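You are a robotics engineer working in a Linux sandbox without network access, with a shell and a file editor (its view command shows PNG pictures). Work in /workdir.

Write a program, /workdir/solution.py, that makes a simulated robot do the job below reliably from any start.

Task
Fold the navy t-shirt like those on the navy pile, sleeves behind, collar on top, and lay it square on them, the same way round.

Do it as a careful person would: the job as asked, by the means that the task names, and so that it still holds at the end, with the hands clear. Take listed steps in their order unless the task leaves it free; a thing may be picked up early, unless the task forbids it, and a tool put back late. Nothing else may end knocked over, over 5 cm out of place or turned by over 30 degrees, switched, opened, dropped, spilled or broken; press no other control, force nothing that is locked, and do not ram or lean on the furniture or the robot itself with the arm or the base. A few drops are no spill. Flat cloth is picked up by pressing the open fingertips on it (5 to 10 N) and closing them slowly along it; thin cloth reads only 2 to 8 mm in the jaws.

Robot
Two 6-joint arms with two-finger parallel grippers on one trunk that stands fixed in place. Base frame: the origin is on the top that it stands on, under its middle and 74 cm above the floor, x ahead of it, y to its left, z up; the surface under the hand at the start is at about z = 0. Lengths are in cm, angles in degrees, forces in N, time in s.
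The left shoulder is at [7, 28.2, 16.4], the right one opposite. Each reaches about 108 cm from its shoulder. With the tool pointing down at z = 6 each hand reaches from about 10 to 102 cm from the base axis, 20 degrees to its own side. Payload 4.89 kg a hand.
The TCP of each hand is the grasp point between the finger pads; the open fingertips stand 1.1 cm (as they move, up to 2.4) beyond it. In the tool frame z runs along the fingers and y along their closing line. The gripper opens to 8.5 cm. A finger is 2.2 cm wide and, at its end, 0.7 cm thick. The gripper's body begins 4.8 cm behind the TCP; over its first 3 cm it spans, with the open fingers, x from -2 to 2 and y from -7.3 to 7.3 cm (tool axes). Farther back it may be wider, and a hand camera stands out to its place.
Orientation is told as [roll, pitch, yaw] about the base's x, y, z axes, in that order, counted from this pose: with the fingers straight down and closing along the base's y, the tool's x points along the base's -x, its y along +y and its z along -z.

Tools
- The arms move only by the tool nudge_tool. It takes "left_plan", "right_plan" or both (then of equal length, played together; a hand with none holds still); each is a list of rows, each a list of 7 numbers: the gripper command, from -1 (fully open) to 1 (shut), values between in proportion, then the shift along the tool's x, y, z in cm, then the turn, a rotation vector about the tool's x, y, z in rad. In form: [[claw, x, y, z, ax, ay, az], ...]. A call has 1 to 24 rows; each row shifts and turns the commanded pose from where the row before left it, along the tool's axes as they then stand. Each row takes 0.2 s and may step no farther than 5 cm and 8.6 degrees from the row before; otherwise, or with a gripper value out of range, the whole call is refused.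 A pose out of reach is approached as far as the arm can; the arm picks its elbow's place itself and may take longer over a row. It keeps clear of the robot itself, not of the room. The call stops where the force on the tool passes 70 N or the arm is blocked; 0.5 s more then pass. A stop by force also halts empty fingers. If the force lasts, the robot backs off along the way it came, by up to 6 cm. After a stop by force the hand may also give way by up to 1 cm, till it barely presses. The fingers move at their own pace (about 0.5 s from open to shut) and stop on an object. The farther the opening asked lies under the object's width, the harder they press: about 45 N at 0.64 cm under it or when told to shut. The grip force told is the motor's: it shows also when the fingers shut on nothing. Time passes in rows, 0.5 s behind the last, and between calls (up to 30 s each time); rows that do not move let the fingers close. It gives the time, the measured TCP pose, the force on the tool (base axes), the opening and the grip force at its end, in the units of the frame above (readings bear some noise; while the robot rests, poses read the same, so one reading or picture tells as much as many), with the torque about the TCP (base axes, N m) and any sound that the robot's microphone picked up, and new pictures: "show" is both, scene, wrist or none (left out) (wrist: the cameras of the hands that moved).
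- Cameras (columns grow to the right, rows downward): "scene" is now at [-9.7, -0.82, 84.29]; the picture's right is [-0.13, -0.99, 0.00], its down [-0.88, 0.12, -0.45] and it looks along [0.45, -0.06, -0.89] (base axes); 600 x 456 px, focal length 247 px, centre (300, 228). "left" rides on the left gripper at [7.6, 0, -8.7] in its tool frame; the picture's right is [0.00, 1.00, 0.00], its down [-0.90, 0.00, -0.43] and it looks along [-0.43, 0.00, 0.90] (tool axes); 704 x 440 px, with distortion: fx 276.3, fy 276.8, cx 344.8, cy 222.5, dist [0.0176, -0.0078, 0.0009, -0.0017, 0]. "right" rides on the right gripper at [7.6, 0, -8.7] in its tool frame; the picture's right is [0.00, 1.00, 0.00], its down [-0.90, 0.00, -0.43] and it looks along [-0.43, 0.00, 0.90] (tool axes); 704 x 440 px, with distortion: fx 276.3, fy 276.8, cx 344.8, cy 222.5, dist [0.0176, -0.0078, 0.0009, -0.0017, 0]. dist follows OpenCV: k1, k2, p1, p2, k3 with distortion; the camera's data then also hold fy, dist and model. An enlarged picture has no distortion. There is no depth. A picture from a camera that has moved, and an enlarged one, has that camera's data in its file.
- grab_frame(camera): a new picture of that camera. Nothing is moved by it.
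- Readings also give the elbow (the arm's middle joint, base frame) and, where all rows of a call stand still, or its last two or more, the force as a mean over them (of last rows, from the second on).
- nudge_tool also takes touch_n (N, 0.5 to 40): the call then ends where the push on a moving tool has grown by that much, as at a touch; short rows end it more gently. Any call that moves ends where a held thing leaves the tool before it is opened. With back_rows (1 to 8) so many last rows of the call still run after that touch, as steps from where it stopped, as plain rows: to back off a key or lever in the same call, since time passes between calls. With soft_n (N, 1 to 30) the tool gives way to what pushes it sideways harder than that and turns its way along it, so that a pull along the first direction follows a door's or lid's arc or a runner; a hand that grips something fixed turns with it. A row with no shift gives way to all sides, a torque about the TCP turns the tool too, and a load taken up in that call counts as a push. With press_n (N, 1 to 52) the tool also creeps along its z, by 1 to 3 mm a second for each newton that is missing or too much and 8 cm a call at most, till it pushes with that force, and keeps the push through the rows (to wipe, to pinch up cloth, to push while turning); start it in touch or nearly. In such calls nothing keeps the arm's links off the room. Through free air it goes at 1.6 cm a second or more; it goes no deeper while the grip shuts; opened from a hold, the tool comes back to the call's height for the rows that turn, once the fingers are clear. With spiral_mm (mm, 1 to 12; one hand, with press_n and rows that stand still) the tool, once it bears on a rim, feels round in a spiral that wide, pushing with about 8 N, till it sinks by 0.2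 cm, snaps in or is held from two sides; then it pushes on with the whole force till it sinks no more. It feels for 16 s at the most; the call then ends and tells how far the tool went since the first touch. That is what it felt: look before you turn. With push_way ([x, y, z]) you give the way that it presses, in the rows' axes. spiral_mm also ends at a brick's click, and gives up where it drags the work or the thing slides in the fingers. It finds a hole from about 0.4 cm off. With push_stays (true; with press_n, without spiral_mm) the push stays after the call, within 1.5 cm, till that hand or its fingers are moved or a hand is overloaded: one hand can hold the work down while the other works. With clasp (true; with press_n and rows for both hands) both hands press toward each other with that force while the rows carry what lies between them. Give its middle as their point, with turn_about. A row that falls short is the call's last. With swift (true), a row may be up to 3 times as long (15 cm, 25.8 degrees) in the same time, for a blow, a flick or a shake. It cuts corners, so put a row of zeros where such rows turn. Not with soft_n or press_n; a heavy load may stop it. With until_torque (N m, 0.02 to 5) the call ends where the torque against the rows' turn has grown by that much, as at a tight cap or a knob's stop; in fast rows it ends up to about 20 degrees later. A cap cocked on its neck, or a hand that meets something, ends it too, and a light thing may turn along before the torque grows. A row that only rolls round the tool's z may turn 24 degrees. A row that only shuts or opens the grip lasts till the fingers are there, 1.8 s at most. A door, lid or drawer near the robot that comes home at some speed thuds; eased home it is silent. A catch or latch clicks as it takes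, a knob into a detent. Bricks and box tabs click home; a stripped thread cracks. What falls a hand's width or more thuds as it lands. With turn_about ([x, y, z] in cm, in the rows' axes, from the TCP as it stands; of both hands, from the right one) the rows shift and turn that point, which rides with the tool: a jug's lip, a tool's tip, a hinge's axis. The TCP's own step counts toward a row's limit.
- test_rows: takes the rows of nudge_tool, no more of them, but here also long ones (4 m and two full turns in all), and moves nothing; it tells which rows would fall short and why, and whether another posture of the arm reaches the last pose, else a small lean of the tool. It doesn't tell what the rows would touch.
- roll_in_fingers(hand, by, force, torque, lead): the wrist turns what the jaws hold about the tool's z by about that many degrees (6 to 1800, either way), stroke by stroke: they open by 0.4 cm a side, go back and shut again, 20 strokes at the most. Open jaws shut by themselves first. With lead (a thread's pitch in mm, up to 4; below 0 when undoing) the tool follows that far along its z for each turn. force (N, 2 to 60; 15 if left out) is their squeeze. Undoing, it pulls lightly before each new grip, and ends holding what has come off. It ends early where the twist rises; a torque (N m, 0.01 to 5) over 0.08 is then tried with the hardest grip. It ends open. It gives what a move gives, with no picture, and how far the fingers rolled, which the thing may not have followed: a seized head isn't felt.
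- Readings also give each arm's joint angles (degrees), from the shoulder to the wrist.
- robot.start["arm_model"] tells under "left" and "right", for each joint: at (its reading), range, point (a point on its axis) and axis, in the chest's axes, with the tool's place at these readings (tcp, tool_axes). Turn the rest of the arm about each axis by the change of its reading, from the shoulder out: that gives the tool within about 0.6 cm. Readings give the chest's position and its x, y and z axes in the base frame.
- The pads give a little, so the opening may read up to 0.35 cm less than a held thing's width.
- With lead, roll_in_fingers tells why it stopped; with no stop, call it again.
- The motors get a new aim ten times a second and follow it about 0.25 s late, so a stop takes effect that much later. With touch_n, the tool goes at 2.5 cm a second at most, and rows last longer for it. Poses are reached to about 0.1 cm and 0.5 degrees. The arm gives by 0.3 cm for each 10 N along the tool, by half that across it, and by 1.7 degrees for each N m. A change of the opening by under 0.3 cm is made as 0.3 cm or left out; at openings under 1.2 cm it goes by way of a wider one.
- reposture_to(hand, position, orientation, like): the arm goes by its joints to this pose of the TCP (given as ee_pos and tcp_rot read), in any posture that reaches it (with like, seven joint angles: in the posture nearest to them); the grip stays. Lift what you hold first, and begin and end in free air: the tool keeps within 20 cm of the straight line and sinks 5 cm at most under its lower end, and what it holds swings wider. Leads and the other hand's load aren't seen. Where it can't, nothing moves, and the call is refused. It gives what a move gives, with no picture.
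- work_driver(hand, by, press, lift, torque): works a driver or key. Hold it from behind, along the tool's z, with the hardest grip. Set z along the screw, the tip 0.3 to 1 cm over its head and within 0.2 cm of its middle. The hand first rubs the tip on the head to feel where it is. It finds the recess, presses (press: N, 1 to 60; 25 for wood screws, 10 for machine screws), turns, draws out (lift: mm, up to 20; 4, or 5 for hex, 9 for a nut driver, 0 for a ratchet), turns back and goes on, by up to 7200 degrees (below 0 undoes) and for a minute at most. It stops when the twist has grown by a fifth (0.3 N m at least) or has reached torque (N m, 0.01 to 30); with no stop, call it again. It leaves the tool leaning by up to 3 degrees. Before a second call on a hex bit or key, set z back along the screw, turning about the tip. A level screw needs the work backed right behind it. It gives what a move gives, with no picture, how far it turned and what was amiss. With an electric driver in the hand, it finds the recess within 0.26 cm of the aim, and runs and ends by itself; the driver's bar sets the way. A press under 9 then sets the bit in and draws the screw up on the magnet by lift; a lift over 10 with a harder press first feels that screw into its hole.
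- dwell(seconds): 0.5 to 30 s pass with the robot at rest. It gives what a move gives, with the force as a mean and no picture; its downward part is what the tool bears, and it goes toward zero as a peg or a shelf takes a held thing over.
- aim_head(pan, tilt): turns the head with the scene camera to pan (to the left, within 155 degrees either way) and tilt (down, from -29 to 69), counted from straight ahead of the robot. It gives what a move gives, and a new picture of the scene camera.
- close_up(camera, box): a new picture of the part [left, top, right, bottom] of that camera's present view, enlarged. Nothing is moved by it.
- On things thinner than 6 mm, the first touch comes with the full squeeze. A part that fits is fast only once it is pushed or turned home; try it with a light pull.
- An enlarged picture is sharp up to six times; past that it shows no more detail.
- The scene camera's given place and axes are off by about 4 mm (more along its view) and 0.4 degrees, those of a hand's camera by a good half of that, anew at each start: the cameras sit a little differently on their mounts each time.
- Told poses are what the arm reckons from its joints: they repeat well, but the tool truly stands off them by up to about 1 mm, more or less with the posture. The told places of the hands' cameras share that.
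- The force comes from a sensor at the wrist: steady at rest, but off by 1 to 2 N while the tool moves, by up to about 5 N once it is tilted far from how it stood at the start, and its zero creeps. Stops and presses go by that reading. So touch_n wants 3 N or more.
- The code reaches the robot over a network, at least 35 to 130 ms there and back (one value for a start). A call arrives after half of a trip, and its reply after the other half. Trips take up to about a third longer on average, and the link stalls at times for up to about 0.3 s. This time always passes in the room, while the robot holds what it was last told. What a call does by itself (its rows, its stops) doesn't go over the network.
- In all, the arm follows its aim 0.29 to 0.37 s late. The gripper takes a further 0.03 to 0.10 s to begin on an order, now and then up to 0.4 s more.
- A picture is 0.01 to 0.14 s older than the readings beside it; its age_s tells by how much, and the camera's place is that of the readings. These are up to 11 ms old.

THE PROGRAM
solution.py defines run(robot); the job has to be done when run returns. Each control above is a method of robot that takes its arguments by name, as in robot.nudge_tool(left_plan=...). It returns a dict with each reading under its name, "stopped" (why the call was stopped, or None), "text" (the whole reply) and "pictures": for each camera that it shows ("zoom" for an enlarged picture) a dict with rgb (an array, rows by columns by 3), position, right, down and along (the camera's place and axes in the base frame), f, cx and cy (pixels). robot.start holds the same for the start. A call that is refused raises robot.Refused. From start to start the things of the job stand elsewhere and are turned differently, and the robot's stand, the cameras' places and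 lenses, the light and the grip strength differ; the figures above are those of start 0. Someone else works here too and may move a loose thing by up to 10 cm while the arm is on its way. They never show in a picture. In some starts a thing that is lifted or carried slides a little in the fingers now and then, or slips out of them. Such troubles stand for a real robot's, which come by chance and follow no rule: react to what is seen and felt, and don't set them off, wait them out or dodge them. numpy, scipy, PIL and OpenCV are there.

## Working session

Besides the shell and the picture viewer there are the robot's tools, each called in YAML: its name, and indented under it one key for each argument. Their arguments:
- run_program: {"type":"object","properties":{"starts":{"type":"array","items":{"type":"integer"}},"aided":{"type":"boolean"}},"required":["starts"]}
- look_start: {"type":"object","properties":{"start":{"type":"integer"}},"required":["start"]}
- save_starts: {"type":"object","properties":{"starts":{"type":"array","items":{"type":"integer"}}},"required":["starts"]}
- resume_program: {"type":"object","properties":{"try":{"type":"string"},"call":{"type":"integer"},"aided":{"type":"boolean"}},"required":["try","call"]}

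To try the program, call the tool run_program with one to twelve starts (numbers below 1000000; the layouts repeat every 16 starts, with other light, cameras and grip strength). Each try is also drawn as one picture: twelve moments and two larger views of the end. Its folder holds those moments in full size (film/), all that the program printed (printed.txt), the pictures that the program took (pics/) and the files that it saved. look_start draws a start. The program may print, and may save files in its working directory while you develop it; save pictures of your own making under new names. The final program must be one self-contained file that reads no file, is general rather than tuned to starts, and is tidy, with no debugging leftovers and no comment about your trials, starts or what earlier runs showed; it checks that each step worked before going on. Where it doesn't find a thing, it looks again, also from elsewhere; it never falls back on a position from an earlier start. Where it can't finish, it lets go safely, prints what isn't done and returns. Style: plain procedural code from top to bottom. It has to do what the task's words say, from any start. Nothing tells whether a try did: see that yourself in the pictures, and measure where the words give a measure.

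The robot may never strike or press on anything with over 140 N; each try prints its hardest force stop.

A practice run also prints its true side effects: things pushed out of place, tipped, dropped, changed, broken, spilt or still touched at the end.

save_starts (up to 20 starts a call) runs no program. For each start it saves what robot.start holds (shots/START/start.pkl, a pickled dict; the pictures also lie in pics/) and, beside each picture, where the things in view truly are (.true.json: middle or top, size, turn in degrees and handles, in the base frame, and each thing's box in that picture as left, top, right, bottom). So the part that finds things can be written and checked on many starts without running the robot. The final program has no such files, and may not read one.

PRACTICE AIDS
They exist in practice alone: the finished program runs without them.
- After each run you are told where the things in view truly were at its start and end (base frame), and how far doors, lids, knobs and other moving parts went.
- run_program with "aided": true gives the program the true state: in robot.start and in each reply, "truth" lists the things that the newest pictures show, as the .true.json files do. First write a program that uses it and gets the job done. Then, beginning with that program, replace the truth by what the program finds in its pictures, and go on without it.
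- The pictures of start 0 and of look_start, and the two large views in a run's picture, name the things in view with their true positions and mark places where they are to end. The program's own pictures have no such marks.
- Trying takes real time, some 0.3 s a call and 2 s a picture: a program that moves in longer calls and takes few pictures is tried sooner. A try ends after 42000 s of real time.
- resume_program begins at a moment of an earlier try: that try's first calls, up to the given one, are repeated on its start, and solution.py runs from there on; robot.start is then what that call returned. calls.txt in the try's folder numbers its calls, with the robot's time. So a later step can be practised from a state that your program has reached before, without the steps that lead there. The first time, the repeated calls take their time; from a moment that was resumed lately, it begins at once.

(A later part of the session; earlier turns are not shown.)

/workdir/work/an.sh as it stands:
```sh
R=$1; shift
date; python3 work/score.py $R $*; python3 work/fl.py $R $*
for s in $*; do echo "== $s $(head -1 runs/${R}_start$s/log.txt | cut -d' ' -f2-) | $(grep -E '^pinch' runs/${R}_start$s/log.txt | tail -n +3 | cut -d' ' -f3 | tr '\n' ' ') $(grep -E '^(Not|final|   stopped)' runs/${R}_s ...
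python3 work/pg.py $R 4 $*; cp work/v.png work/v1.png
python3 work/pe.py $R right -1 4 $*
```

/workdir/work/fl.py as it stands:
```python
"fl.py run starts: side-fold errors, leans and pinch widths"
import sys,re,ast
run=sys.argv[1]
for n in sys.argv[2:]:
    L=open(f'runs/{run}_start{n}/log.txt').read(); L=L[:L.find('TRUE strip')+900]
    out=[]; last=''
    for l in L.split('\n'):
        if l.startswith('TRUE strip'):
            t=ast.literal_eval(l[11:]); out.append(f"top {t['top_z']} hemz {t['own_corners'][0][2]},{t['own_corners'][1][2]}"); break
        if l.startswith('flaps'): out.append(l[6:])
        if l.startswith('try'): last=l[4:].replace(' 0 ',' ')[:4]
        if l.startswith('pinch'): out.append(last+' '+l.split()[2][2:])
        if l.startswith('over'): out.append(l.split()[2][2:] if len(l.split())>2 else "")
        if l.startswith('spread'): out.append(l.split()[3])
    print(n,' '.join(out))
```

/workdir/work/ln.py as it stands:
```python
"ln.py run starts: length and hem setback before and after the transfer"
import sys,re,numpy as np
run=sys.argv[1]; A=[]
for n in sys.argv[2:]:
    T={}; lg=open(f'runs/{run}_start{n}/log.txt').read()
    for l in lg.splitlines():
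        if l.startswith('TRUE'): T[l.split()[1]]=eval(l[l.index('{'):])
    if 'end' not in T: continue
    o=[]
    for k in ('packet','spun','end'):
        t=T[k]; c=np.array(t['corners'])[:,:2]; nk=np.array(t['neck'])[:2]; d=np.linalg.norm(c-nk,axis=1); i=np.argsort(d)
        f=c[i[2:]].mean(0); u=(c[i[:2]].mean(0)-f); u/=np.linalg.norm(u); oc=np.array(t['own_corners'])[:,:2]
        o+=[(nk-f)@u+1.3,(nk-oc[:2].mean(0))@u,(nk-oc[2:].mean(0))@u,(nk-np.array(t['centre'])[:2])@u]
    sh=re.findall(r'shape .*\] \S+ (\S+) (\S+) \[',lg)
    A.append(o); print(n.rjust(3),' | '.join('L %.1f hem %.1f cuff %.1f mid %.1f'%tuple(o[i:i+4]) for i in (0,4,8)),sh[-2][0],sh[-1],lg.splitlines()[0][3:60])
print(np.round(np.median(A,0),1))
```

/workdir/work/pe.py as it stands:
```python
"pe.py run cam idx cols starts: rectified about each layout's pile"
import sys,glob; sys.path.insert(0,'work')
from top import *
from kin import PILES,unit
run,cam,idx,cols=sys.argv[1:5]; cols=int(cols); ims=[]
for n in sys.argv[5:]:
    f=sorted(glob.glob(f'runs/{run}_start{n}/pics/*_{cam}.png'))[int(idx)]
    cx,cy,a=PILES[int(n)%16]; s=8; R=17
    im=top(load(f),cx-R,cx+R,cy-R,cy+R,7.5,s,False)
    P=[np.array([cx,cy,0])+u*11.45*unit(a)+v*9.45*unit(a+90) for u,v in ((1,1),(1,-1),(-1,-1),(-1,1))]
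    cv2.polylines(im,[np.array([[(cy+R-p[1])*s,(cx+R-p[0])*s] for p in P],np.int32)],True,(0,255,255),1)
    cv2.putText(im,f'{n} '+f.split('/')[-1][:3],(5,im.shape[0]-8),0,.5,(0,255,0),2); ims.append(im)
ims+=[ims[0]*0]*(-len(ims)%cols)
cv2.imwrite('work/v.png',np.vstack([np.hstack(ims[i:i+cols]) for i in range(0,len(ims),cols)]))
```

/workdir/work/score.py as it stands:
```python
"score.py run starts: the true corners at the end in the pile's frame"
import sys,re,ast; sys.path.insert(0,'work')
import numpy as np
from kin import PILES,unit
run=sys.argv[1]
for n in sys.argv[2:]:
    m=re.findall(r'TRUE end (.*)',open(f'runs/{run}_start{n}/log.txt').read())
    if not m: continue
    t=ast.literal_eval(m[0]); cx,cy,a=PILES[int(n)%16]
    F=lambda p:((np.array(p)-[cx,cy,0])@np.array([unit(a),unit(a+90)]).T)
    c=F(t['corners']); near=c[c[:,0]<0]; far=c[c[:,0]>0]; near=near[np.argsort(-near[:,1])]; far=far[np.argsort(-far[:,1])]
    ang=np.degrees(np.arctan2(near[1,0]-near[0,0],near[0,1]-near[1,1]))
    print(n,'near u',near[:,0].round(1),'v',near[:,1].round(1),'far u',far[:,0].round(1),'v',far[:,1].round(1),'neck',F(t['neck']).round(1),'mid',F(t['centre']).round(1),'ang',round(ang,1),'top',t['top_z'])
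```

run_program:
  starts: [0,1,2,3,4,5,6,8,10,13,14,15]
  aided: true

```text
start 0: the program ran to its end; ended at 136 s after 66 calls; force stops 0; side effects: none; picture: runs/024_start0/film.png
truly, at the start (base frame, cm): navy t-shirt middle [38.1, 2.0, 0.2], its own corners (two of the hem, then the upper outer ends) [[15.0, -14.7, 0.2], [15.0, 18.6, 0.2], [49.6, 27.2, 0.3], [49.6, -23.2, 0.3]], the middle of its top edge [58.4, 2.0, 0.2], 100% lying open; mailing bags pack middle [62.5, 45.0, 1.8], turned -90.0 degrees; folded red t-shirt middle [36.5, 40.8, 3.1], turned -89.0 degrees; folded navy t-shirt middle [32.2, -34.9, 5.2], turned -105.0 degrees; folded red t-shirt middle [36.9, 40.1, 1.0], turned -91.0 degrees; tissue paper pack middle [62.5, -41.0, 1.8], turned -90.0 degrees; folded navy t-shirt middle [32.0, -35.4, 3.1], turned -103.0 degrees; folded navy t-shirt middle [32.4, -35.9, 1.0], turned -106.0 degrees
truly, at the end (base frame, cm): navy t-shirt middle [31.2, -34.2, 7.3], its own corners (two of the hem, then the upper outer ends) [[41.4, -32.3, 7.2], [39.3, -41.4, 7.2], [32.7, -29.9, 7.7], [34.7, -39.1, 7.0]], the middle of its top edge [42.2, -37.0, 6.4], 29% lying open; folded navy t-shirt middle [32.2, -34.9, 5.2], turned -105.0 degrees; folded navy t-shirt middle [32.0, -35.4, 3.1], turned -103.0 degrees; folded navy t-shirt middle [32.4, -35.9, 1.0], turned -106.0 degrees; tissue paper pack middle [62.5, -41.0, 1.8], turned -90.0 degrees

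start 1: the program ran to its end; ended at 120 s after 63 calls; force stops 0; side effects: none; picture: runs/024_start1/film.png
truly, at the start (base frame, cm): navy t-shirt middle [38.1, 12.0, 0.2], its own corners (two of the hem, then the upper outer ends) [[15.0, -4.7, 0.2], [15.0, 28.6, 0.2], [49.6, 37.2, 0.3], [49.6, -13.2, 0.3]], the middle of its top edge [58.4, 12.0, 0.2], 100% lying open; mailing bags pack middle [62.5, 55.0, 1.8], turned -90.0 degrees; folded red t-shirt middle [36.5, 50.8, 3.1], turned -89.0 degrees; folded red t-shirt middle [36.9, 50.1, 1.0], turned -91.0 degrees; tissue paper pack middle [62.5, -31.0, 1.8], turned -90.0 degrees; folded navy t-shirt middle [36.5, -28.4, 5.2], turned -96.0 degrees; folded navy t-shirt middle [36.3, -28.8, 3.1], turned -95.0 degrees; folded navy t-shirt middle [36.8, -29.6, 1.0], turned -98.0 degrees
truly, at the end (base frame, cm): navy t-shirt middle [35.4, -28.8, 7.3], its own corners (two of the hem, then the upper outer ends) [[45.4, -25.2, 7.3], [44.9, -33.8, 7.3], [37.4, -23.7, 7.6], [38.7, -33.4, 7.1]], the middle of its top edge [46.6, -28.9, 6.8], 28% lying open; folded navy t-shirt middle [36.6, -28.4, 5.2], turned -96.0 degrees; folded navy t-shirt middle [36.3, -28.8, 3.1], turned -95.0 degrees; folded navy t-shirt middle [36.8, -29.6, 1.0], turned -98.0 degrees; tissue paper pack middle [62.5, -31.0, 1.8], turned -90.0 degrees

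start 2: the program ran to its end; ended at 117 s after 58 calls; force stops 0; side effects: none; picture: runs/024_start2/film.png
truly, at the start (base frame, cm): navy t-shirt middle [38.1, 2.0, 0.2], its own corners (two of the hem, then the upper outer ends) [[15.0, -14.7, 0.2], [15.0, 18.6, 0.2], [49.6, 27.2, 0.3], [49.6, -23.2, 0.3]], the middle of its top edge [58.4, 2.0, 0.2], 100% lying open; mailing bags pack middle [62.5, 45.0, 1.8], turned -90.0 degrees; folded red t-shirt middle [36.5, 40.8, 3.1], turned -89.0 degrees; folded red t-shirt middle [36.9, 40.1, 1.0], turned -91.0 degrees; tissue paper pack middle [62.5, -41.0, 1.8], turned -90.0 degrees; folded navy t-shirt middle [34.6, -39.6, 5.2], turned -102.0 degrees; folded navy t-shirt middle [34.4, -40.2, 3.1], turned -101.0 degrees; folded navy t-shirt middle [34.8, -40.7, 1.0], turned -103.0 degrees
truly, at the end (base frame, cm): navy t-shirt middle [33.7, -39.1, 7.4], its own corners (two of the hem, then the upper outer ends) [[44.0, -35.6, 7.2], [42.4, -44.5, 7.8], [36.0, -35.1, 7.7], [36.4, -43.6, 7.1]], the middle of its top edge [44.4, -42.0, 6.9], 28% lying open; folded navy t-shirt middle [34.6, -39.6, 5.2], turned -102.0 degrees; folded navy t-shirt middle [34.4, -40.2, 3.1], turned -101.0 degrees; folded navy t-shirt middle [34.8, -40.7, 1.0], turned -103.0 degrees; tissue paper pack middle [62.5, -41.0, 1.8], turned -90.0 degrees; lens cleaner bottle middle [61.8, -77.0, 21.4], turned -70.0 degrees; microfibre lens cloth middle [28.1, -81.2, 16.1], its own corners [[18.3, -72.8, 16.2], [19.6, -90.5, 16.1], [37.3, -89.3, 16.2], [36.0, -71.7, 16.1]], 100% lying open

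start 3: the program ran to its end; ended at 125 s after 64 calls; force stops 0; side effects: none; picture: runs/024_start3/film.png
truly, at the start (base frame, cm): navy t-shirt middle [38.1, 12.0, 0.2], its own corners (two of the hem, then the upper outer ends) [[15.0, -4.7, 0.2], [15.0, 28.6, 0.2], [49.6, 37.2, 0.3], [49.6, -13.2, 0.3]], the middle of its top edge [58.4, 12.0, 0.2], 100% lying open; mailing bags pack middle [62.5, 55.0, 1.8], turned -90.0 degrees; folded red t-shirt middle [36.5, 50.8, 3.1], turned -89.0 degrees; tissue paper pack middle [62.5, -31.0, 1.8], turned -90.0 degrees; folded red t-shirt middle [36.9, 50.1, 1.0], turned -91.0 degrees; folded navy t-shirt middle [26.6, -24.3, 5.2], turned -78.0 degrees; folded navy t-shirt middle [26.6, -23.9, 3.1], turned -77.0 degrees; folded navy t-shirt middle [27.3, -24.2, 1.0], turned -80.0 degrees
truly, at the end (base frame, cm): navy t-shirt middle [24.7, -25.2, 7.4], its own corners (two of the hem, then the upper outer ends) [[32.5, -18.9, 7.3], [33.6, -26.7, 7.2], [23.8, -22.9, 7.2], [29.8, -27.7, 7.7]], the middle of its top edge [35.5, -21.8, 6.4], 28% lying open; folded navy t-shirt middle [26.6, -24.3, 5.2], turned -78.0 degrees; folded navy t-shirt middle [26.6, -23.9, 3.1], turned -77.0 degrees; folded navy t-shirt middle [27.3, -24.2, 1.0], turned -80.0 degrees; tissue paper pack middle [62.5, -31.0, 1.8], turned -90.0 degrees

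start 4: the program ran to its end; ended at 123 s after 62 calls; force stops 0; side effects: none; picture: runs/024_start4/film.png
truly, at the start (base frame, cm): navy t-shirt middle [38.1, 7.0, 0.2], its own corners (two of the hem, then the upper outer ends) [[15.0, -9.7, 0.2], [15.0, 23.6, 0.2], [49.6, 32.2, 0.3], [49.6, -18.2, 0.3]], the middle of its top edge [58.4, 7.0, 0.2], 100% lying open; mailing bags pack middle [62.5, 50.0, 1.8], turned -90.0 degrees; tissue paper pack middle [62.5, -36.0, 1.8], turned -90.0 degrees; folded red t-shirt middle [36.5, 45.8, 3.1], turned -89.0 degrees; folded red t-shirt middle [36.9, 45.1, 1.0], turned -91.0 degrees; folded navy t-shirt middle [26.6, -32.5, 5.2], turned -71.0 degrees; folded navy t-shirt middle [26.5, -32.7, 3.1], turned -70.0 degrees; folded navy t-shirt middle [27.3, -32.8, 1.0], turned -72.0 degrees
truly, at the end (base frame, cm): navy t-shirt middle [25.0, -33.4, 7.5], its own corners (two of the hem, then the upper outer ends) [[32.4, -26.2, 7.2], [35.3, -34.2, 7.3], [24.4, -29.9, 8.2], [29.1, -36.2, 7.2]], the middle of its top edge [35.0, -29.5, 6.6], 27% lying open; folded navy t-shirt middle [26.6, -32.5, 5.2], turned -71.0 degrees; folded navy t-shirt middle [26.5, -32.7, 3.1], turned -70.0 degrees; folded navy t-shirt middle [27.3, -32.8, 1.0], turned -72.0 degrees; tissue paper pack middle [62.5, -36.0, 1.8], turned -90.0 degrees; microfibre lens cloth middle [28.1, -76.2, 16.1], its own corners [[18.3, -67.8, 16.2], [19.6, -85.5, 16.1], [37.3, -84.3, 16.2], [36.0, -66.7, 16.1]], 100% lying open

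start 5: the program ran to its end; ended at 121 s after 64 calls; force stops 0; side effects: none; picture: runs/024_start5/film.png
truly, at the start (base frame, cm): navy t-shirt middle [38.1, -8.0, 0.2], its own corners (two of the hem, then the upper outer ends) [[15.0, -24.7, 0.2], [15.0, 8.6, 0.2], [49.6, 17.2, 0.3], [49.6, -33.2, 0.3]], the middle of its top edge [58.4, -8.0, 0.2], 100% lying open; mailing bags pack middle [62.5, 35.0, 1.8], turned -90.0 degrees; tissue paper pack middle [62.5, -51.0, 1.8], turned -90.0 degrees; folded navy t-shirt middle [29.7, -48.2, 5.2], turned -105.0 degrees; folded navy t-shirt middle [29.4, -48.6, 3.1], turned -103.0 degrees; folded navy t-shirt middle [29.9, -49.1, 1.0], turned -106.0 degrees; folded red t-shirt middle [36.5, 30.8, 3.1], turned -89.0 degrees; folded red t-shirt middle [36.9, 30.1, 1.0], turned -91.0 degrees
truly, at the end (base frame, cm): navy t-shirt middle [28.4, -48.7, 7.4], its own corners (two of the hem, then the upper outer ends) [[39.9, -45.8, 7.4], [36.1, -54.0, 8.4], [28.9, -44.7, 7.6], [30.4, -53.3, 7.5]], the middle of its top edge [38.0, -50.7, 7.0], 27% lying open; folded navy t-shirt middle [29.7, -48.2, 5.2], turned -105.0 degrees; folded navy t-shirt middle [29.4, -48.6, 3.1], turned -103.0 degrees; folded navy t-shirt middle [29.9, -49.1, 1.0], turned -106.0 degrees; tissue paper pack middle [62.5, -51.0, 1.8], turned -90.0 degrees; microfibre lens cloth middle [28.1, -91.2, 16.1], its own corners [[18.3, -82.8, 16.2], [19.6, -100.5, 16.1], [37.3, -99.3, 16.2], [36.0, -81.7, 16.1]], 100% lying open

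start 6: the program ran to its end; ended at 114 s after 62 calls; force stops 0; side effects: none; picture: runs/024_start6/film.png
truly, at the start (base frame, cm): navy t-shirt middle [38.1, 12.0, 0.2], its own corners (two of the hem, then the upper outer ends) [[15.0, -4.7, 0.2], [15.0, 28.6, 0.2], [49.6, 37.2, 0.3], [49.6, -13.2, 0.3]], the middle of its top edge [58.4, 12.0, 0.2], 100% lying open; mailing bags pack middle [62.5, 55.0, 1.8], turned -90.0 degrees; folded red t-shirt middle [36.5, 50.8, 3.1], turned -89.0 degrees; folded red t-shirt middle [36.9, 50.1, 1.0], turned -91.0 degrees; folded navy t-shirt middle [35.1, -27.0, 5.2], turned -95.0 degrees; tissue paper pack middle [62.5, -31.0, 1.8], turned -90.0 degrees; folded navy t-shirt middle [34.9, -27.3, 3.1], turned -94.0 degrees
truly, at the end (base frame, cm): navy t-shirt middle [34.1, -26.9, 7.4], its own corners (two of the hem, then the upper outer ends) [[44.3, -22.4, 7.2], [43.7, -31.4, 7.2], [34.8, -23.3, 7.9], [38.0, -31.2, 7.0]], the middle of its top edge [44.6, -27.6, 6.5], 27% lying open; folded navy t-shirt middle [35.1, -27.0, 5.2], turned -95.0 degrees; folded navy t-shirt middle [34.9, -27.3, 3.1], turned -94.0 degrees; folded navy t-shirt middle [35.4, -28.1, 1.0], turned -97.0 degrees; tissue paper pack middle [62.5, -31.0, 1.8], turned -90.0 degrees

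start 8: the program ran to its end; ended at 129 s after 70 calls; force stops 0; side effects: none; picture: runs/024_start8/film.png
truly, at the start (base frame, cm): navy t-shirt middle [38.1, 12.0, 0.2], its own corners (two of the hem, then the upper outer ends) [[15.0, -4.7, 0.2], [15.0, 28.6, 0.2], [49.6, 37.2, 0.3], [49.6, -13.2, 0.3]], the middle of its top edge [58.4, 12.0, 0.2], 100% lying open; mailing bags pack middle [62.5, 55.0, 1.8], turned -90.0 degrees; folded red t-shirt middle [36.5, 50.8, 3.1], turned -89.0 degrees; tissue paper pack middle [62.5, -31.0, 1.8], turned -90.0 degrees; folded red t-shirt middle [36.9, 50.1, 1.0], turned -91.0 degrees; folded navy t-shirt middle [23.5, -22.7, 5.2], turned -104.0 degrees; folded navy t-shirt middle [23.3, -23.3, 3.1], turned -103.0 degrees
truly, at the end (base frame, cm): navy t-shirt middle [22.0, -21.9, 7.5], its own corners (two of the hem, then the upper outer ends) [[32.0, -20.1, 7.5], [30.0, -27.2, 7.3], [23.8, -18.3, 7.5], [24.5, -26.5, 7.1]], the middle of its top edge [32.5, -25.2, 7.0], 27% lying open; folded navy t-shirt middle [23.5, -22.7, 5.2], turned -104.0 degrees; folded navy t-shirt middle [23.3, -23.3, 3.1], turned -103.0 degrees; folded navy t-shirt middle [23.7, -23.8, 1.0], turned -105.0 degrees; tissue paper pack middle [62.5, -31.0, 1.8], turned -90.0 degrees

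start 10: the program ran to its end; ended at 125 s after 60 calls; force stops 0; side effects: none; picture: runs/024_start10/film.png
truly, at the start (base frame, cm): navy t-shirt middle [38.1, 2.0, 0.2], its own corners (two of the hem, then the upper outer ends) [[15.0, -14.7, 0.2], [15.0, 18.6, 0.2], [49.6, 27.2, 0.3], [49.6, -23.2, 0.3]], the middle of its top edge [58.4, 2.0, 0.2], 100% lying open; folded red t-shirt middle [36.5, 40.8, 3.1], turned -89.0 degrees; folded red t-shirt middle [36.9, 40.1, 1.0], turned -91.0 degrees; mailing bags pack middle [62.5, 45.0, 1.8], turned -90.0 degrees; tissue paper pack middle [62.5, -41.0, 1.8], turned -90.0 degrees; folded navy t-shirt middle [29.9, -35.4, 5.2], turned -69.0 degrees; folded navy t-shirt middle [29.8, -35.7, 3.1], turned -68.0 degrees; folded navy t-shirt middle [30.6, -35.8, 1.0], turned -70.0 degrees
truly, at the end (base frame, cm): navy t-shirt middle [28.8, -36.6, 7.4], its own corners (two of the hem, then the upper outer ends) [[36.2, -30.0, 6.7], [38.1, -35.7, 7.1], [28.7, -33.1, 8.2], [33.7, -38.2, 7.1]], the middle of its top edge [39.1, -32.0, 6.4], 28% lying open; folded navy t-shirt middle [29.9, -35.4, 5.2], turned -69.0 degrees; folded navy t-shirt middle [29.8, -35.7, 3.1], turned -68.0 degrees; folded navy t-shirt middle [30.6, -35.8, 1.0], turned -70.0 degrees; tissue paper pack middle [62.5, -41.0, 1.8], turned -90.0 degrees

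start 13: the program ran to its end; ended at 123 s after 62 calls; force stops 0; side effects: none; picture: runs/024_start13/film.png
truly, at the start (base frame, cm): navy t-shirt middle [38.1, 2.0, 0.2], its own corners (two of the hem, then the upper outer ends) [[15.0, -14.7, 0.2], [15.0, 18.6, 0.2], [49.6, 27.2, 0.3], [49.6, -23.2, 0.3]], the middle of its top edge [58.4, 2.0, 0.2], 100% lying open; tissue paper pack middle [62.5, -41.0, 1.8], turned -90.0 degrees; mailing bags pack middle [62.5, 45.0, 1.8], turned -90.0 degrees; folded navy t-shirt middle [32.7, -40.5, 5.2], turned -113.0 degrees; folded red t-shirt middle [36.5, 40.8, 3.1], turned -89.0 degrees; folded red t-shirt middle [36.9, 40.1, 1.0], turned -91.0 degrees; folded navy t-shirt middle [32.4, -40.3, 3.1], turned -112.0 degrees; folded navy t-shirt middle [32.7, -40.8, 1.0], turned -115.0 degrees
truly, at the end (base frame, cm): navy t-shirt middle [32.0, -40.5, 7.4], its own corners (two of the hem, then the upper outer ends) [[42.1, -41.0, 7.8], [38.9, -46.3, 7.2], [34.7, -37.4, 7.7], [33.8, -45.7, 7.5]], the middle of its top edge [42.0, -44.5, 6.4], 27% lying open; folded navy t-shirt middle [32.7, -40.5, 5.2], turned -113.0 degrees; folded navy t-shirt middle [32.4, -40.3, 3.1], turned -112.0 degrees; folded navy t-shirt middle [32.7, -40.8, 1.0], turned -115.0 degrees; tissue paper pack middle [62.5, -41.0, 1.8], turned -90.0 degrees; microfibre lens cloth middle [28.1, -81.2, 16.1], its own corners [[18.3, -72.8, 16.2], [19.6, -90.5, 16.1], [37.3, -89.3, 16.2], [36.0, -71.7, 16.1]], 100% lying open; lens cleaner bottle middle [61.8, -77.0, 21.4], turned -70.0 degrees

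start 14: the program ran to its end; ended at 130 s after 65 calls; force stops 0; side effects: none; picture: runs/024_start14/film.png
truly, at the start (base frame, cm): navy t-shirt middle [38.1, 12.0, 0.2], its own corners (two of the hem, then the upper outer ends) [[15.0, -4.7, 0.2], [15.0, 28.6, 0.2], [49.6, 37.2, 0.3], [49.6, -13.2, 0.3]], the middle of its top edge [58.4, 12.0, 0.2], 100% lying open; folded red t-shirt middle [36.5, 50.8, 3.1], turned -89.0 degrees; mailing bags pack middle [62.5, 55.0, 1.8], turned -90.0 degrees; folded red t-shirt middle [36.9, 50.1, 1.0], turned -91.0 degrees; tissue paper pack middle [62.5, -31.0, 1.8], turned -90.0 degrees; folded navy t-shirt middle [24.2, -20.6, 5.2], turned -109.0 degrees; folded navy t-shirt middle [23.9, -20.7, 3.1], turned -108.0 degrees
truly, at the end (base frame, cm): navy t-shirt middle [22.9, -20.0, 7.4], its own corners (two of the hem, then the upper outer ends) [[33.7, -19.0, 7.3], [30.6, -26.2, 7.9], [24.4, -16.4, 7.9], [25.1, -24.5, 7.2]], the middle of its top edge [33.0, -23.8, 7.5], 27% lying open; folded navy t-shirt middle [24.2, -20.6, 5.2], turned -109.0 degrees; folded navy t-shirt middle [23.9, -20.7, 3.1], turned -108.0 degrees; folded navy t-shirt middle [24.3, -21.2, 1.0], turned -110.0 degrees; folded red t-shirt middle [36.5, 50.8, 3.1], turned -89.0 degrees; folded red t-shirt middle [36.9, 50.1, 1.0], turned -91.0 degrees; tissue paper pack middle [62.5, -31.0, 1.8], turned -90.0 degrees

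start 15: the program ran to its end; ended at 116 s after 61 calls; force stops 0; side effects: none; picture: runs/024_start15/film.png
truly, at the start (base frame, cm): navy t-shirt middle [38.1, 12.0, 0.2], its own corners (two of the hem, then the upper outer ends) [[15.0, -4.7, 0.2], [15.0, 28.6, 0.2], [49.6, 37.2, 0.3], [49.6, -13.2, 0.3]], the middle of its top edge [58.4, 12.0, 0.2], 100% lying open; mailing bags pack middle [62.5, 55.0, 1.8], turned -90.0 degrees; folded red t-shirt middle [36.5, 50.8, 3.1], turned -89.0 degrees; folded red t-shirt middle [36.9, 50.1, 1.0], turned -91.0 degrees; folded navy t-shirt middle [27.4, -25.9, 5.2], turned -89.0 degrees; folded navy t-shirt middle [27.5, -25.7, 3.1], turned -88.0 degrees; folded navy t-shirt middle [28.0, -26.5, 1.0], turned -90.0 degrees; tissue paper pack middle [62.5, -31.0, 1.8], turned -90.0 degrees
truly, at the end (base frame, cm): navy t-shirt middle [25.8, -26.2, 7.4], its own corners (two of the hem, then the upper outer ends) [[35.2, -21.3, 7.4], [35.8, -30.0, 7.6], [27.4, -22.5, 7.6], [29.3, -29.9, 6.7]], the middle of its top edge [31.9, -25.5, 8.6], 26% lying open; folded navy t-shirt middle [27.4, -25.9, 5.2], turned -89.0 degrees; folded navy t-shirt middle [27.5, -25.7, 3.1], turned -87.0 degrees; folded navy t-shirt middle [28.0, -26.5, 1.0], turned -90.0 degrees; tissue paper pack middle [62.5, -31.0, 1.8], turned -90.0 degrees
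```

```bash
cd /workdir && sh work/an.sh 024 0 1 2 3 4 5 6 8 10 13 14 15; python3 work/ln.py 024 0 1 2 3 4 5 6 8 10 13 14 15; for s in 0 1 2 3 4 5 6 8 10 13 14 15; do echo "-- $s: $(grep -h -E '^collar|^final|Not done|end pose' runs/024_start$s/log.txt | tr '\n' ';')"; done
```

```text
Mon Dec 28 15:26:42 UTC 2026
0 near u [-10.8 -11.1] v [ 9.7 -9.3] far u [9.  8.1] v [  9.7 -10.1] neck [10.2  0.6] mid [-1.1  0.4] ang -0.9 top 9.2
1 near u [-11.   -9.8] v [  8.4 -10.5] far u [8.2 9.2] v [  9.6 -10. ] neck [10.1  0.6] mid [-1.1 -0.5] ang 3.9 top 9.5
2 near u [-11.1  -9.8] v [ 9.4 -9.6] far u [8.4 9.1] v [10.8 -8.5] neck [10.1 -0.3] mid [-1.   0.3] ang 3.8 top 9.7
3 near u [-12.2 -10.8] v [  8.4 -10.3] far u [8.  9.3] v [ 9.6 -7.7] neck [9.2 0.6] mid [-2.  -0.5] ang 4.4 top 9.8
4 near u [-10.7 -11.5] v [ 9.4 -9.5] far u [7.9 8.2] v [ 9.3 -9.7] neck [8.9 0.1] mid [-1.8 -0.3] ang -2.4 top 9.9
5 near u [-10.8  -9.2] v [  7.8 -11.2] far u [ 8.4 10.6] v [10.4 -7.6] neck [ 8.7 -0.3] mid [-1.1 -0.8] ang 4.7 top 9.7
6 near u [-10.6 -10. ] v [ 9.2 -9.6] far u [8.1 9.2] v [10.8 -8.7] neck [9.5 0.2] mid [-1.  0.] ang 2.0 top 9.7
8 near u [-11.2  -9.9] v [ 9.7 -9.3] far u [7.9 8.7] v [10.  -8.3] neck [ 9.3 -0.2] mid [-1.6  0.4] ang 3.7 top 10.2
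10 near u [-10.9 -11. ] v [  8.4 -10.5] far u [8.8 9. ] v [ 8.9 -9.2] neck [ 9.8 -0.1] mid [-1.5 -0.7] ang -0.2 top 9.7
13 near u [-10.1 -10.1] v [  9. -10.] far u [9.5 9.7] v [ 9.4 -8.5] neck [10.1 -0. ] mid [-0.6 -0.3] ang 0.1 top 9.4
14 near u [-11.4 -10.5] v [ 9.5 -9.3] far u [8.  8.8] v [ 9.9 -8.5] neck [ 9.4 -0.2] mid [-1.4  0.1] ang 2.7 top 10.1
15 near u [-11.6 -10.7] v [  8.9 -10. ] far u [7.4 8.9] v [ 9.8 -9.1] neck [4.5 0.3] mid [-1.6 -0.3] ang 2.9 top 11.4
0 [ 6.8 15.4] 0 le 0.37,0.28 0.37,0.28 z=2.5,2.58 [-0.5 -1.4] [ 6.7 15.1] 0 ri 0.37,0.39 0.37,0.39 z=2.82,2.63 [ 0.  -1.1] top 1.9 hemz 1.6,1.8
1 [ 6.9 15.5] 33 l 0.27,0.24 0.27,0.24 z=3.17,2.52 [-0.6 -1.1] [ 6.7 15.5] 0 ri 0.27,0.37 0.27,0.37 z=2.75,2.55 [ 0.2 -1.1] top 1.9 hemz 1.7,1.8
2 [ 6.9 15.5] 0 le 0.4,0.29 0.4,0.29 z=2.56,2.5 [-0.7 -1.6] [ 6.5 15. ] 0 ri 0.24,0.4 0.24,0.4 z=2.8,2.55 [ 0.2 -0.7] top 2.6 hemz 1.5,1.6
3 [ 7.1 15.8] 33 l 0.35,0.24 0.35,0.24 z=2.78,2.51 [-0.7 -0.5] [ 6.8 16.3] 0 ri 0.24,0.41 0.24,0.41 z=2.8,2.55 [ 0.1 -0.5] top 2.3 hemz 1.9,1.1
4 [ 6.9 15.5] 12 l 0.35,0.24 0.35,0.24 z=2.75,2.76 [-0.4 -0.9] [ 6.9 15.7] 0 ri 0.41,0.41 0.41,0.41 z=2.74,2.89 [-0.1 -0.6] top 2.0 hemz 1.2,1.8
5 [ 6.8 15.3] 0 le 0.36,0.28 0.36,0.28 z=2.62,2.5 [-0.6 -1.2] [ 6.6 15.2] 12 r 0.31,0.31 0.36,0.31 z=2.9,2.58 [-0.4 -1. ] top 2.1 hemz 2.1,1.4
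6 [ 6.8 15.4] 30 l 0.33,0.23 0.33,0.23 z=2.63,2.48 [-0.  -0.8] [ 7.1 15.7] 0 ri 0.4,0.4 0.4,0.36 z=2.85,2.51 [-0.2 -0.6] top 2.1 hemz 1.9,1.7
8 [ 6.7 15.3] 30 l 0.29,0.32 0.29,0.32 z=2.76,2.64 [-0.6 -1.4] [ 6.5 15. ] 0 ri 0.24,0.36 0.24,0.36 z=2.77,2.44 [-5.6 -0.7] top 2.7 hemz 1.8,1.4
10 [ 6.7 15.2] 0 le 0.32,0.24 0.32,0.24 z=2.6,2.67 [-0.8 -0.7] [ 6.4 15.6] 0 ri 0.32,0.41 0.32,0.41 z=2.82,2.58 [-2.3 -1. ] top 2.4 hemz 1.8,1.5
13 [ 6.7 15.4] 0 le 0.37,0.27 0.37,0.27 z=2.57,2.51 [-0.8 -1.6] [ 6.3 14.9] 0 ri 0.27,0.37 0.27,0.37 z=2.71,2.58 [-0.9 -1. ] top 2.6 hemz 1.8,1.7
14 [ 6.7 15.3] 30 l 0.37,0.37 0.37,0.4 z=2.71,2.56 [-0.6 -1.2] [ 6.5 15.2] [ 7.1 15.5] 0 ri 0.25,0.28 0.25,0.28 z=2.89,2.56 [-0.  -0.8] top 2.3 hemz 1.1,1.8
15 [ 6.8 15.4] 30 l 0.32,0.29 0.32,0.29 z=2.81,2.6 [-0.2 -0.9] [ 6.9 15.6] 0 ri 0.32,0.41 0.32,0.41 z=2.8,2.63 [-0.1 -0.5] top 2.8 hemz 1.9,1.8
== 0 {'set': 4.4, 'b': 7.8, 'ec': 1.3, 'epu': 0.5, 'eph': 0.4, 'efw': 0.3} | w=0.32,0.32 w=0.85,0.76  final 0.7 0.4 
== 1 {'set': 4.4, 'b': 7.8, 'ec': 1.3, 'epu': 0.5, 'eph': 0.4, 'efw': 0.3, 'lo': -2.5} | w=0.37,0.31 w=0.85,0.82  final 1.4 0.9 
== 2 {'lo': -2.5} | w=0.32,0.32 w=0.79,0.84  final 1.0 0.1 
== 3 {'set': 4.4, 'b': 7.8, 'ec': 1.3, 'epu': 0.5, 'eph': 0.4, 'efw': 0.3, 'es': 1} | w=0.32,0.27 w=0.92,0.97  final 1.3 1.0 
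== 4 {'es': 1} | w=0.35,0.32 w=0.89,0.84  final 0.7 0.8 
== 5 {'epu': 1.2, 'eph': 0.4, 'efw': 0.3, 'es': 1, 'lo': -2.5} | w=0.31,0.36 w=0.92,0.84  final 2.0 1.3 
== 6 {'set': 4.4, 'b': 7.8, 'ec': 1.3, 'epu': 0.5, 'eph': 0.4, 'efw': 0.3} | w=0.33,0.33 w=0.88,0.85  final 1.1 0.2 
== 8 {} | w=0.32,0.36 w=0.84,0.76  final 0.4 0.6 
== 10 {'epu': 1.2, 'eph': 0.4, 'efw': 0.3, 'es': 1} | w=0.32,0.27 w=0.76,0.76  final 1.2 0.7 
== 13 {'es': 1, 'lo': -2.5} | w=0.31,0.31 w=0.85,0.75  final 1.1 0.7 
== 14 {} | w=0.4,0.37 w=0.87,0.84  final 0.6 0.4 
== 15 {'epu': 1.2, 'eph': 0.4, 'efw': 0.3} | w=0.32,0.41 w=0.96,0.84  final 0.8 1.3 
  0 L 23.3 hem 3.4 cuff 8.6 mid 12.3 | L 23.1 hem 3.2 cuff 8.4 mid 12.1 | L 22.4 hem 1.8 cuff 8.9 mid 11.3 21.3 ('22.1', '19.9') 'set': 4.4, 'b': 7.8, 'ec': 1.3, 'epu': 0.5, 'eph': 0.4, 
  1 L 23.1 hem 2.7 cuff 8.9 mid 12.2 | L 22.7 hem 2.6 cuff 8.7 mid 11.9 | L 21.8 hem 1.4 cuff 8.6 mid 11.2 23.5 ('21.9', '19.5') 'set': 4.4, 'b': 7.8, 'ec': 1.3, 'epu': 0.5, 'eph': 0.4, 
  2 L 22.9 hem 2.6 cuff 8.5 mid 12.1 | L 22.5 hem 2.4 cuff 8.2 mid 11.8 | L 21.8 hem 1.5 cuff 8.5 mid 11.0 23.6 ('22.2', '19.6') 'lo': -2.5}
  3 L 23.4 hem 4.0 cuff 8.5 mid 12.5 | L 23.2 hem 4.0 cuff 8.4 mid 12.3 | L 22.1 hem 2.6 cuff 9.3 mid 11.3 24.6 ('22.1', '19.0') 'set': 4.4, 'b': 7.8, 'ec': 1.3, 'epu': 0.5, 'eph': 0.4, 
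  4 L 23.3 hem 2.8 cuff 8.7 mid 12.1 | L 23.2 hem 2.7 cuff 8.5 mid 11.9 | L 21.3 hem 1.3 cuff 9.0 mid 10.7 23.5 ('20.9', '18.9') 'es': 1}
  5 L 22.9 hem 2.0 cuff 8.7 mid 11.8 | L 22.9 hem 2.0 cuff 8.7 mid 11.7 | L 20.0 hem 0.1 cuff 8.5 mid 9.8 23.1 ('20.7', '19.2') 'epu': 1.2, 'eph': 0.4, 'efw': 0.3, 'es': 1, 'lo': -2.5}
  6 L 23.1 hem 2.9 cuff 8.5 mid 12.2 | L 23.0 hem 2.8 cuff 8.4 mid 12.0 | L 21.1 hem 0.6 cuff 8.2 mid 10.5 23.8 ('21.5', '19.6') 'set': 4.4, 'b': 7.8, 'ec': 1.3, 'epu': 0.5, 'eph': 0.4, 
  8 L 23.1 hem 3.2 cuff 8.5 mid 12.2 | L 22.7 hem 3.0 cuff 8.4 mid 11.9 | L 21.2 hem 1.8 cuff 8.8 mid 11.0 23.6 ('20.6', '19.0') }
 10 L 23.1 hem 3.9 cuff 8.6 mid 12.5 | L 23.1 hem 3.9 cuff 8.5 mid 12.4 | L 22.1 hem 2.1 cuff 8.7 mid 11.3 24.1 ('21.5', '19.1') {'epu': 1.2, 'eph': 0.4, 'efw': 0.3, 'es': 1}
 13 L 23.4 hem 3.6 cuff 8.4 mid 12.4 | L 23.1 hem 3.1 cuff 8.2 mid 12.1 | L 21.5 hem 1.7 cuff 8.3 mid 10.8 24.2 ('22.1', '19.6') {'es': 1, 'lo': -2.5}
 14 L 23.3 hem 2.8 cuff 8.4 mid 12.1 | L 23.3 hem 2.9 cuff 8.3 mid 12.1 | L 21.6 hem 1.2 cuff 8.9 mid 10.8 23.4 ('21.4', '19.3') {}
 15 L 23.3 hem 2.9 cuff 8.8 mid 12.2 | L 23.3 hem 2.8 cuff 8.5 mid 12.1 | L 17.0 hem -3.6 cuff 3.6 mid 6.1 24.0 ('21.2', '19.0') {'epu': 1.2, 'eph': 0.4, 'efw': 0.3}
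[23.2  2.9  8.6 12.2 23.1  2.9  8.4 12.  21.6  1.4  8.6 10.9]
-- 0: end pose 0;end pose 0;collar 0.43;collar 0.19;final 0.7 0.4;
-- 1: end pose 0;end pose 0;collar 0.18;final 1.4 0.9;
-- 2: end pose 0;end pose 0;collar 0.17;final 1.0 0.1;
-- 3: end pose 0;end pose 0;collar 0.15;final 1.3 1.0;
-- 4: end pose 15;end pose 0;collar 0.14;final 0.7 0.8;
-- 5: end pose 15;end pose 15;collar 0.18;final 2.0 1.3;
-- 6: end pose 0;end pose 0;collar 0.22;final 1.1 0.2;
-- 8: end pose 0;end pose 0;collar 0.16;final 0.4 0.6;
-- 10: end pose 0;end pose 0;collar 0.22;final 1.2 0.7;
-- 13: end pose 15;end pose 15;collar 0.18;final 1.1 0.7;
-- 14: end pose 0;end pose 0;collar 0.19;final 0.6 0.4;
-- 15: end pose 0;end pose 0;collar 0.39;final 0.8 1.3;
```

View /workdir/work/v.png

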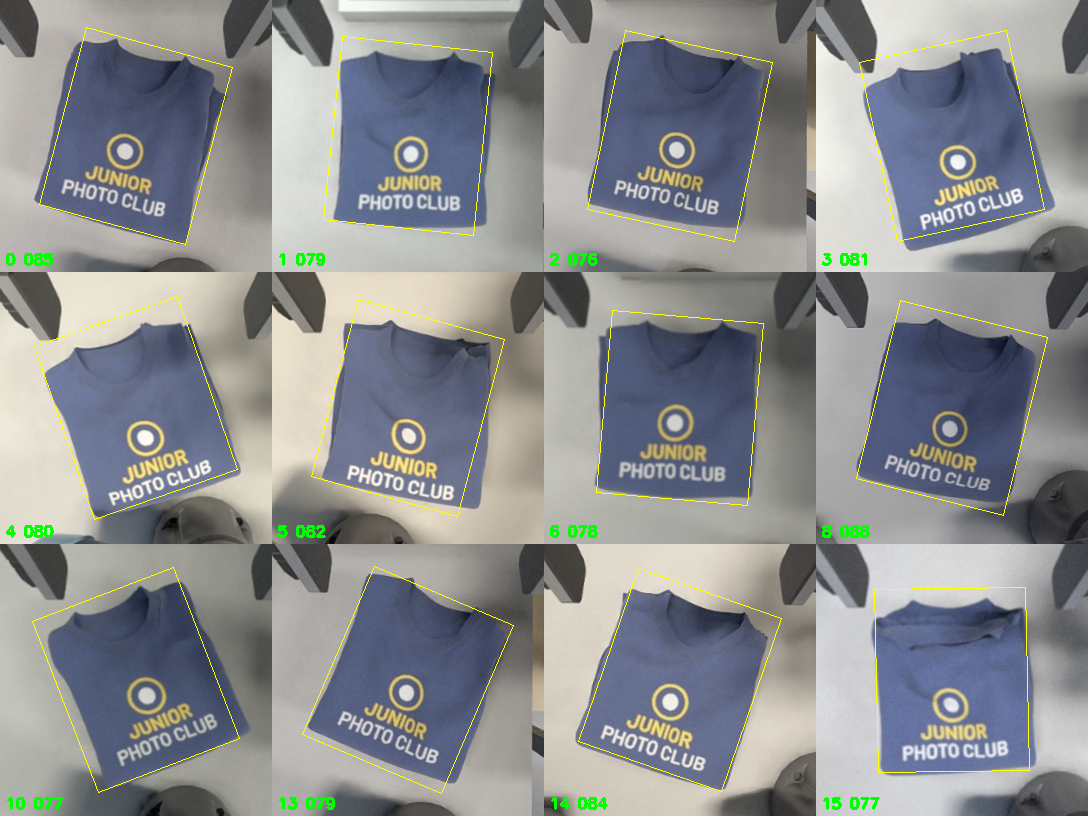

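```bash
cd /workdir && cat work/score.py; cat runs/024_start3/log.txt | cut -c1-260
```

```text
"score.py run starts: the true corners at the end in the pile's frame"
import sys,re,ast; sys.path.insert(0,'work')
import numpy as np
from kin import PILES,unit
run=sys.argv[1]
for n in sys.argv[2:]:
    m=re.findall(r'TRUE end (.*)',open(f'runs/{run}_start{n}/log.txt').read())
    if not m: continue
    t=ast.literal_eval(m[0]); cx,cy,a=PILES[int(n)%16]
    F=lambda p:((np.array(p)-[cx,cy,0])@np.array([unit(a),unit(a+90)]).T)
    c=F(t['corners']); near=c[c[:,0]<0]; far=c[c[:,0]>0]; near=near[np.argsort(-near[:,1])]; far=far[np.argsort(-far[:,1])]
    ang=np.degrees(np.arctan2(near[1,0]-near[0,0],near[0,1]-near[1,1]))
    print(n,'near u',near[:,0].round(1),'v',near[:,1].round(1),'far u',far[:,0].round(1),'v',far[:,1].round(1),'neck',F(t['neck']).round(1),'mid',F(t['centre']).round(1),'ang',round(ang,1),'top',t['top_z'])
3 {'set': 4.4, 'b': 7.8, 'ec': 1.3, 'epu': 0.5, 'eph': 0.4, 'efw': 0.3, 'es': 1}
shape [ 26.  -24.5   0. ] 13.7 22.2 18.3 [10.27 10.88] 0.913
height 5.8 print 27.7 [-4.6 -1.3]
shirt [37.2 12.   0. ] 0.0 1583
flaps [ 7.1 15.8]
gap 45.0
side 1 [14.8 28.5  0. ] [48.5 37.9  0. ] [ 7.1 15.8]
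try 0 0 left
   no: left hand would fall short: row 2, 3, 4, 5, 6, 7, 8, 9, 10, 12 (row 2: the arm would meet the robot's body; short by 8.8 cm and 0.0 degrees; another posture of the arm re
try 12 0 left
   no: left hand would fall short: row 2, 3, 4, 5, 6, 7, 8, 9 (row 2: the arm would meet the robot's body; short by 5.4 cm and 0.0 degrees; another posture of the arm reaches th
try 22 0 left
   no: left hand would fall short: row 2, 3, 4, 5, 6 (row 2: the arm would meet the robot's body; short by 2.4 cm and 0.0 degrees; another posture of the arm reaches the last po
try 30 0 left
   no: left hand would fall short: row 3 (row 3: the arm would meet the robot's body; short by 4.2 cm and 0.0 degrees; another posture of the arm reaches the last pose)
try 33 0 left
wrong left 1.8
wrong right 0.0
pinch t=15.1 w=0.35,0.24 z=2.76,2.58 
over t=18.0 w=0.35,0.24 z=3.42,3.07 
spread t=24.8 w=5.81,5.83 z=2.78,2.51 
flaps [-0.7 -0.5]
flaps [ 6.8 16.3]
gap 13.4
side -1 [14.8 -3.9  0. ] [ 48.6 -12.7   0. ] [ 6.8 16.3]
try 0 0 right
wrong right 0.0
wrong left 0.0
pinch t=36.5 w=0.24,0.41 z=2.65,2.59 
over t=40.3 w=0.24,0.41 z=3.4,3.23 
spread t=47.2 w=5.81,5.81 z=2.8,2.55 
flaps [ 0.1 -0.5]
TRUE strip {'centre': [37.7, 12.6, 0.6], 'corners': [[57.1, 21.7, 0.5], [14.6, 21.3, 0.7], [14.9, 2.7, 0.3], [57.1, 3.7, 0.9]], 'own_corners': [[14.8, 8.2, 1.9], [15.2, 16.0, 1.1], [49.0, 10.2, 1.5], [49.3, 18.0, 1.4]], 'neck': [57.8, 12.5, 0.2], 'top_z': 2.3}
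hem [59. 13.  0.] 0.0 19.0 18.6 45.1
   no: left hand would fall short: row 3, 4 (row 3: the arm would meet the robot's body; short by 1.1 cm and 0.0 degrees; another posture of the arm reaches the last pose)
wrong left 0.0
wrong right 0.6
pinch t=58.0 w=0.32,0.27 z=2.86,2.77 
over t=61.7 w=0.32,0.27 z=3.99,3.92 
spread t=69.0 w=5.89,5.89 z=3.12,3.21 
TRUE packet {'centre': [45.4, 12.7, 1.1], 'corners': [[56.7, 22.3, 1.1], [35.3, 21.6, 2.0], [36.3, 2.9, 0.7], [57.2, 3.5, 0.7]], 'own_corners': [[54.2, 9.2, 1.0], [53.5, 17.3, 1.1], [49.3, 10.0, 1.4], [49.5, 18.0, 1.1]], 'neck': [57.9, 12.6, 0.2], 'top_z': 3.7
shape [47.  12.3  0. ] 2.2 24.7 20.4 [11.17 12.08] 0.899
spin t=80.2 w=8.8,8.53 z=1.61,25.99 
shape [47.1 11.4  0. ] -180.0 24.6 20.1 [11.93 11.09] 0.899
TRUE spun {'centre': [48.6, 11.7, 1.1], 'corners': [[57.6, 21.2, 0.7], [36.9, 20.9, 0.6], [37.6, 2.4, 1.0], [58.8, 2.9, 2.0]], 'own_corners': [[39.9, 15.9, 1.0], [40.7, 7.6, 1.0], [44.8, 14.7, 1.4], [44.7, 6.7, 1.1]], 'neck': [36.3, 11.9, 0.2], 'top_z': 3.8}
shape [ 26.  -24.3   0. ] 12.5 22.1 18.4 [10.28 10.85] 0.912
scene pile [ 25.8 -26.    0. ] 13.7 22.4 18.5
shape [47.1 11.4  0. ] -180.0 24.6 20.1 [11.93 11.09] 0.899
neck [ 4.3 -5.9] 1.7 3.2
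end pose 0
wrong left 0.0
wrong right 0.7
pinch t=94.2 w=0.92,0.97 z=2.88,2.78 
behind left [1.7, 0.0, 0.0, 0.0, 0.0, 0.0]
behind right [0.4, 0.0, 0.0, 0.0, 0.0, 0.0]
hang t=98.7 w=0.84,0.89 z=28.91,29.01 
scene pile [ 25.8 -25.8   0. ] 12.2 22.1 18.5
end pose 0
laid t=107.4 w=0.84,0.92 z=10.52,10.5 
touch t=109.2 w=0.84,0.92 z=10.32,10.46 
spread t=117.4 w=7.05,6.99 z=9.3,10.16 
shape [ 25.3 -24.9   0. ] 16.2 22.1 19.0 [10.3  10.82] 0.918
height 8.8 print 23.7 [-4.5 -1.5]
collar 0.15
final 1.3 1.0
TRUE end {'centre': [24.7, -25.2, 7.4], 'corners': [[32.4, -13.3, 7.9], [12.9, -18.6, 7.3], [18.2, -36.6, 6.5], [37.3, -29.9, 8.8]], 'own_corners': [[32.5, -18.9, 7.3], [33.6, -26.7, 7.2], [23.8, -22.9, 7.2], [29.8, -27.7, 7.7]], 'neck': [35.5, -21.8, 6.4], 't
```

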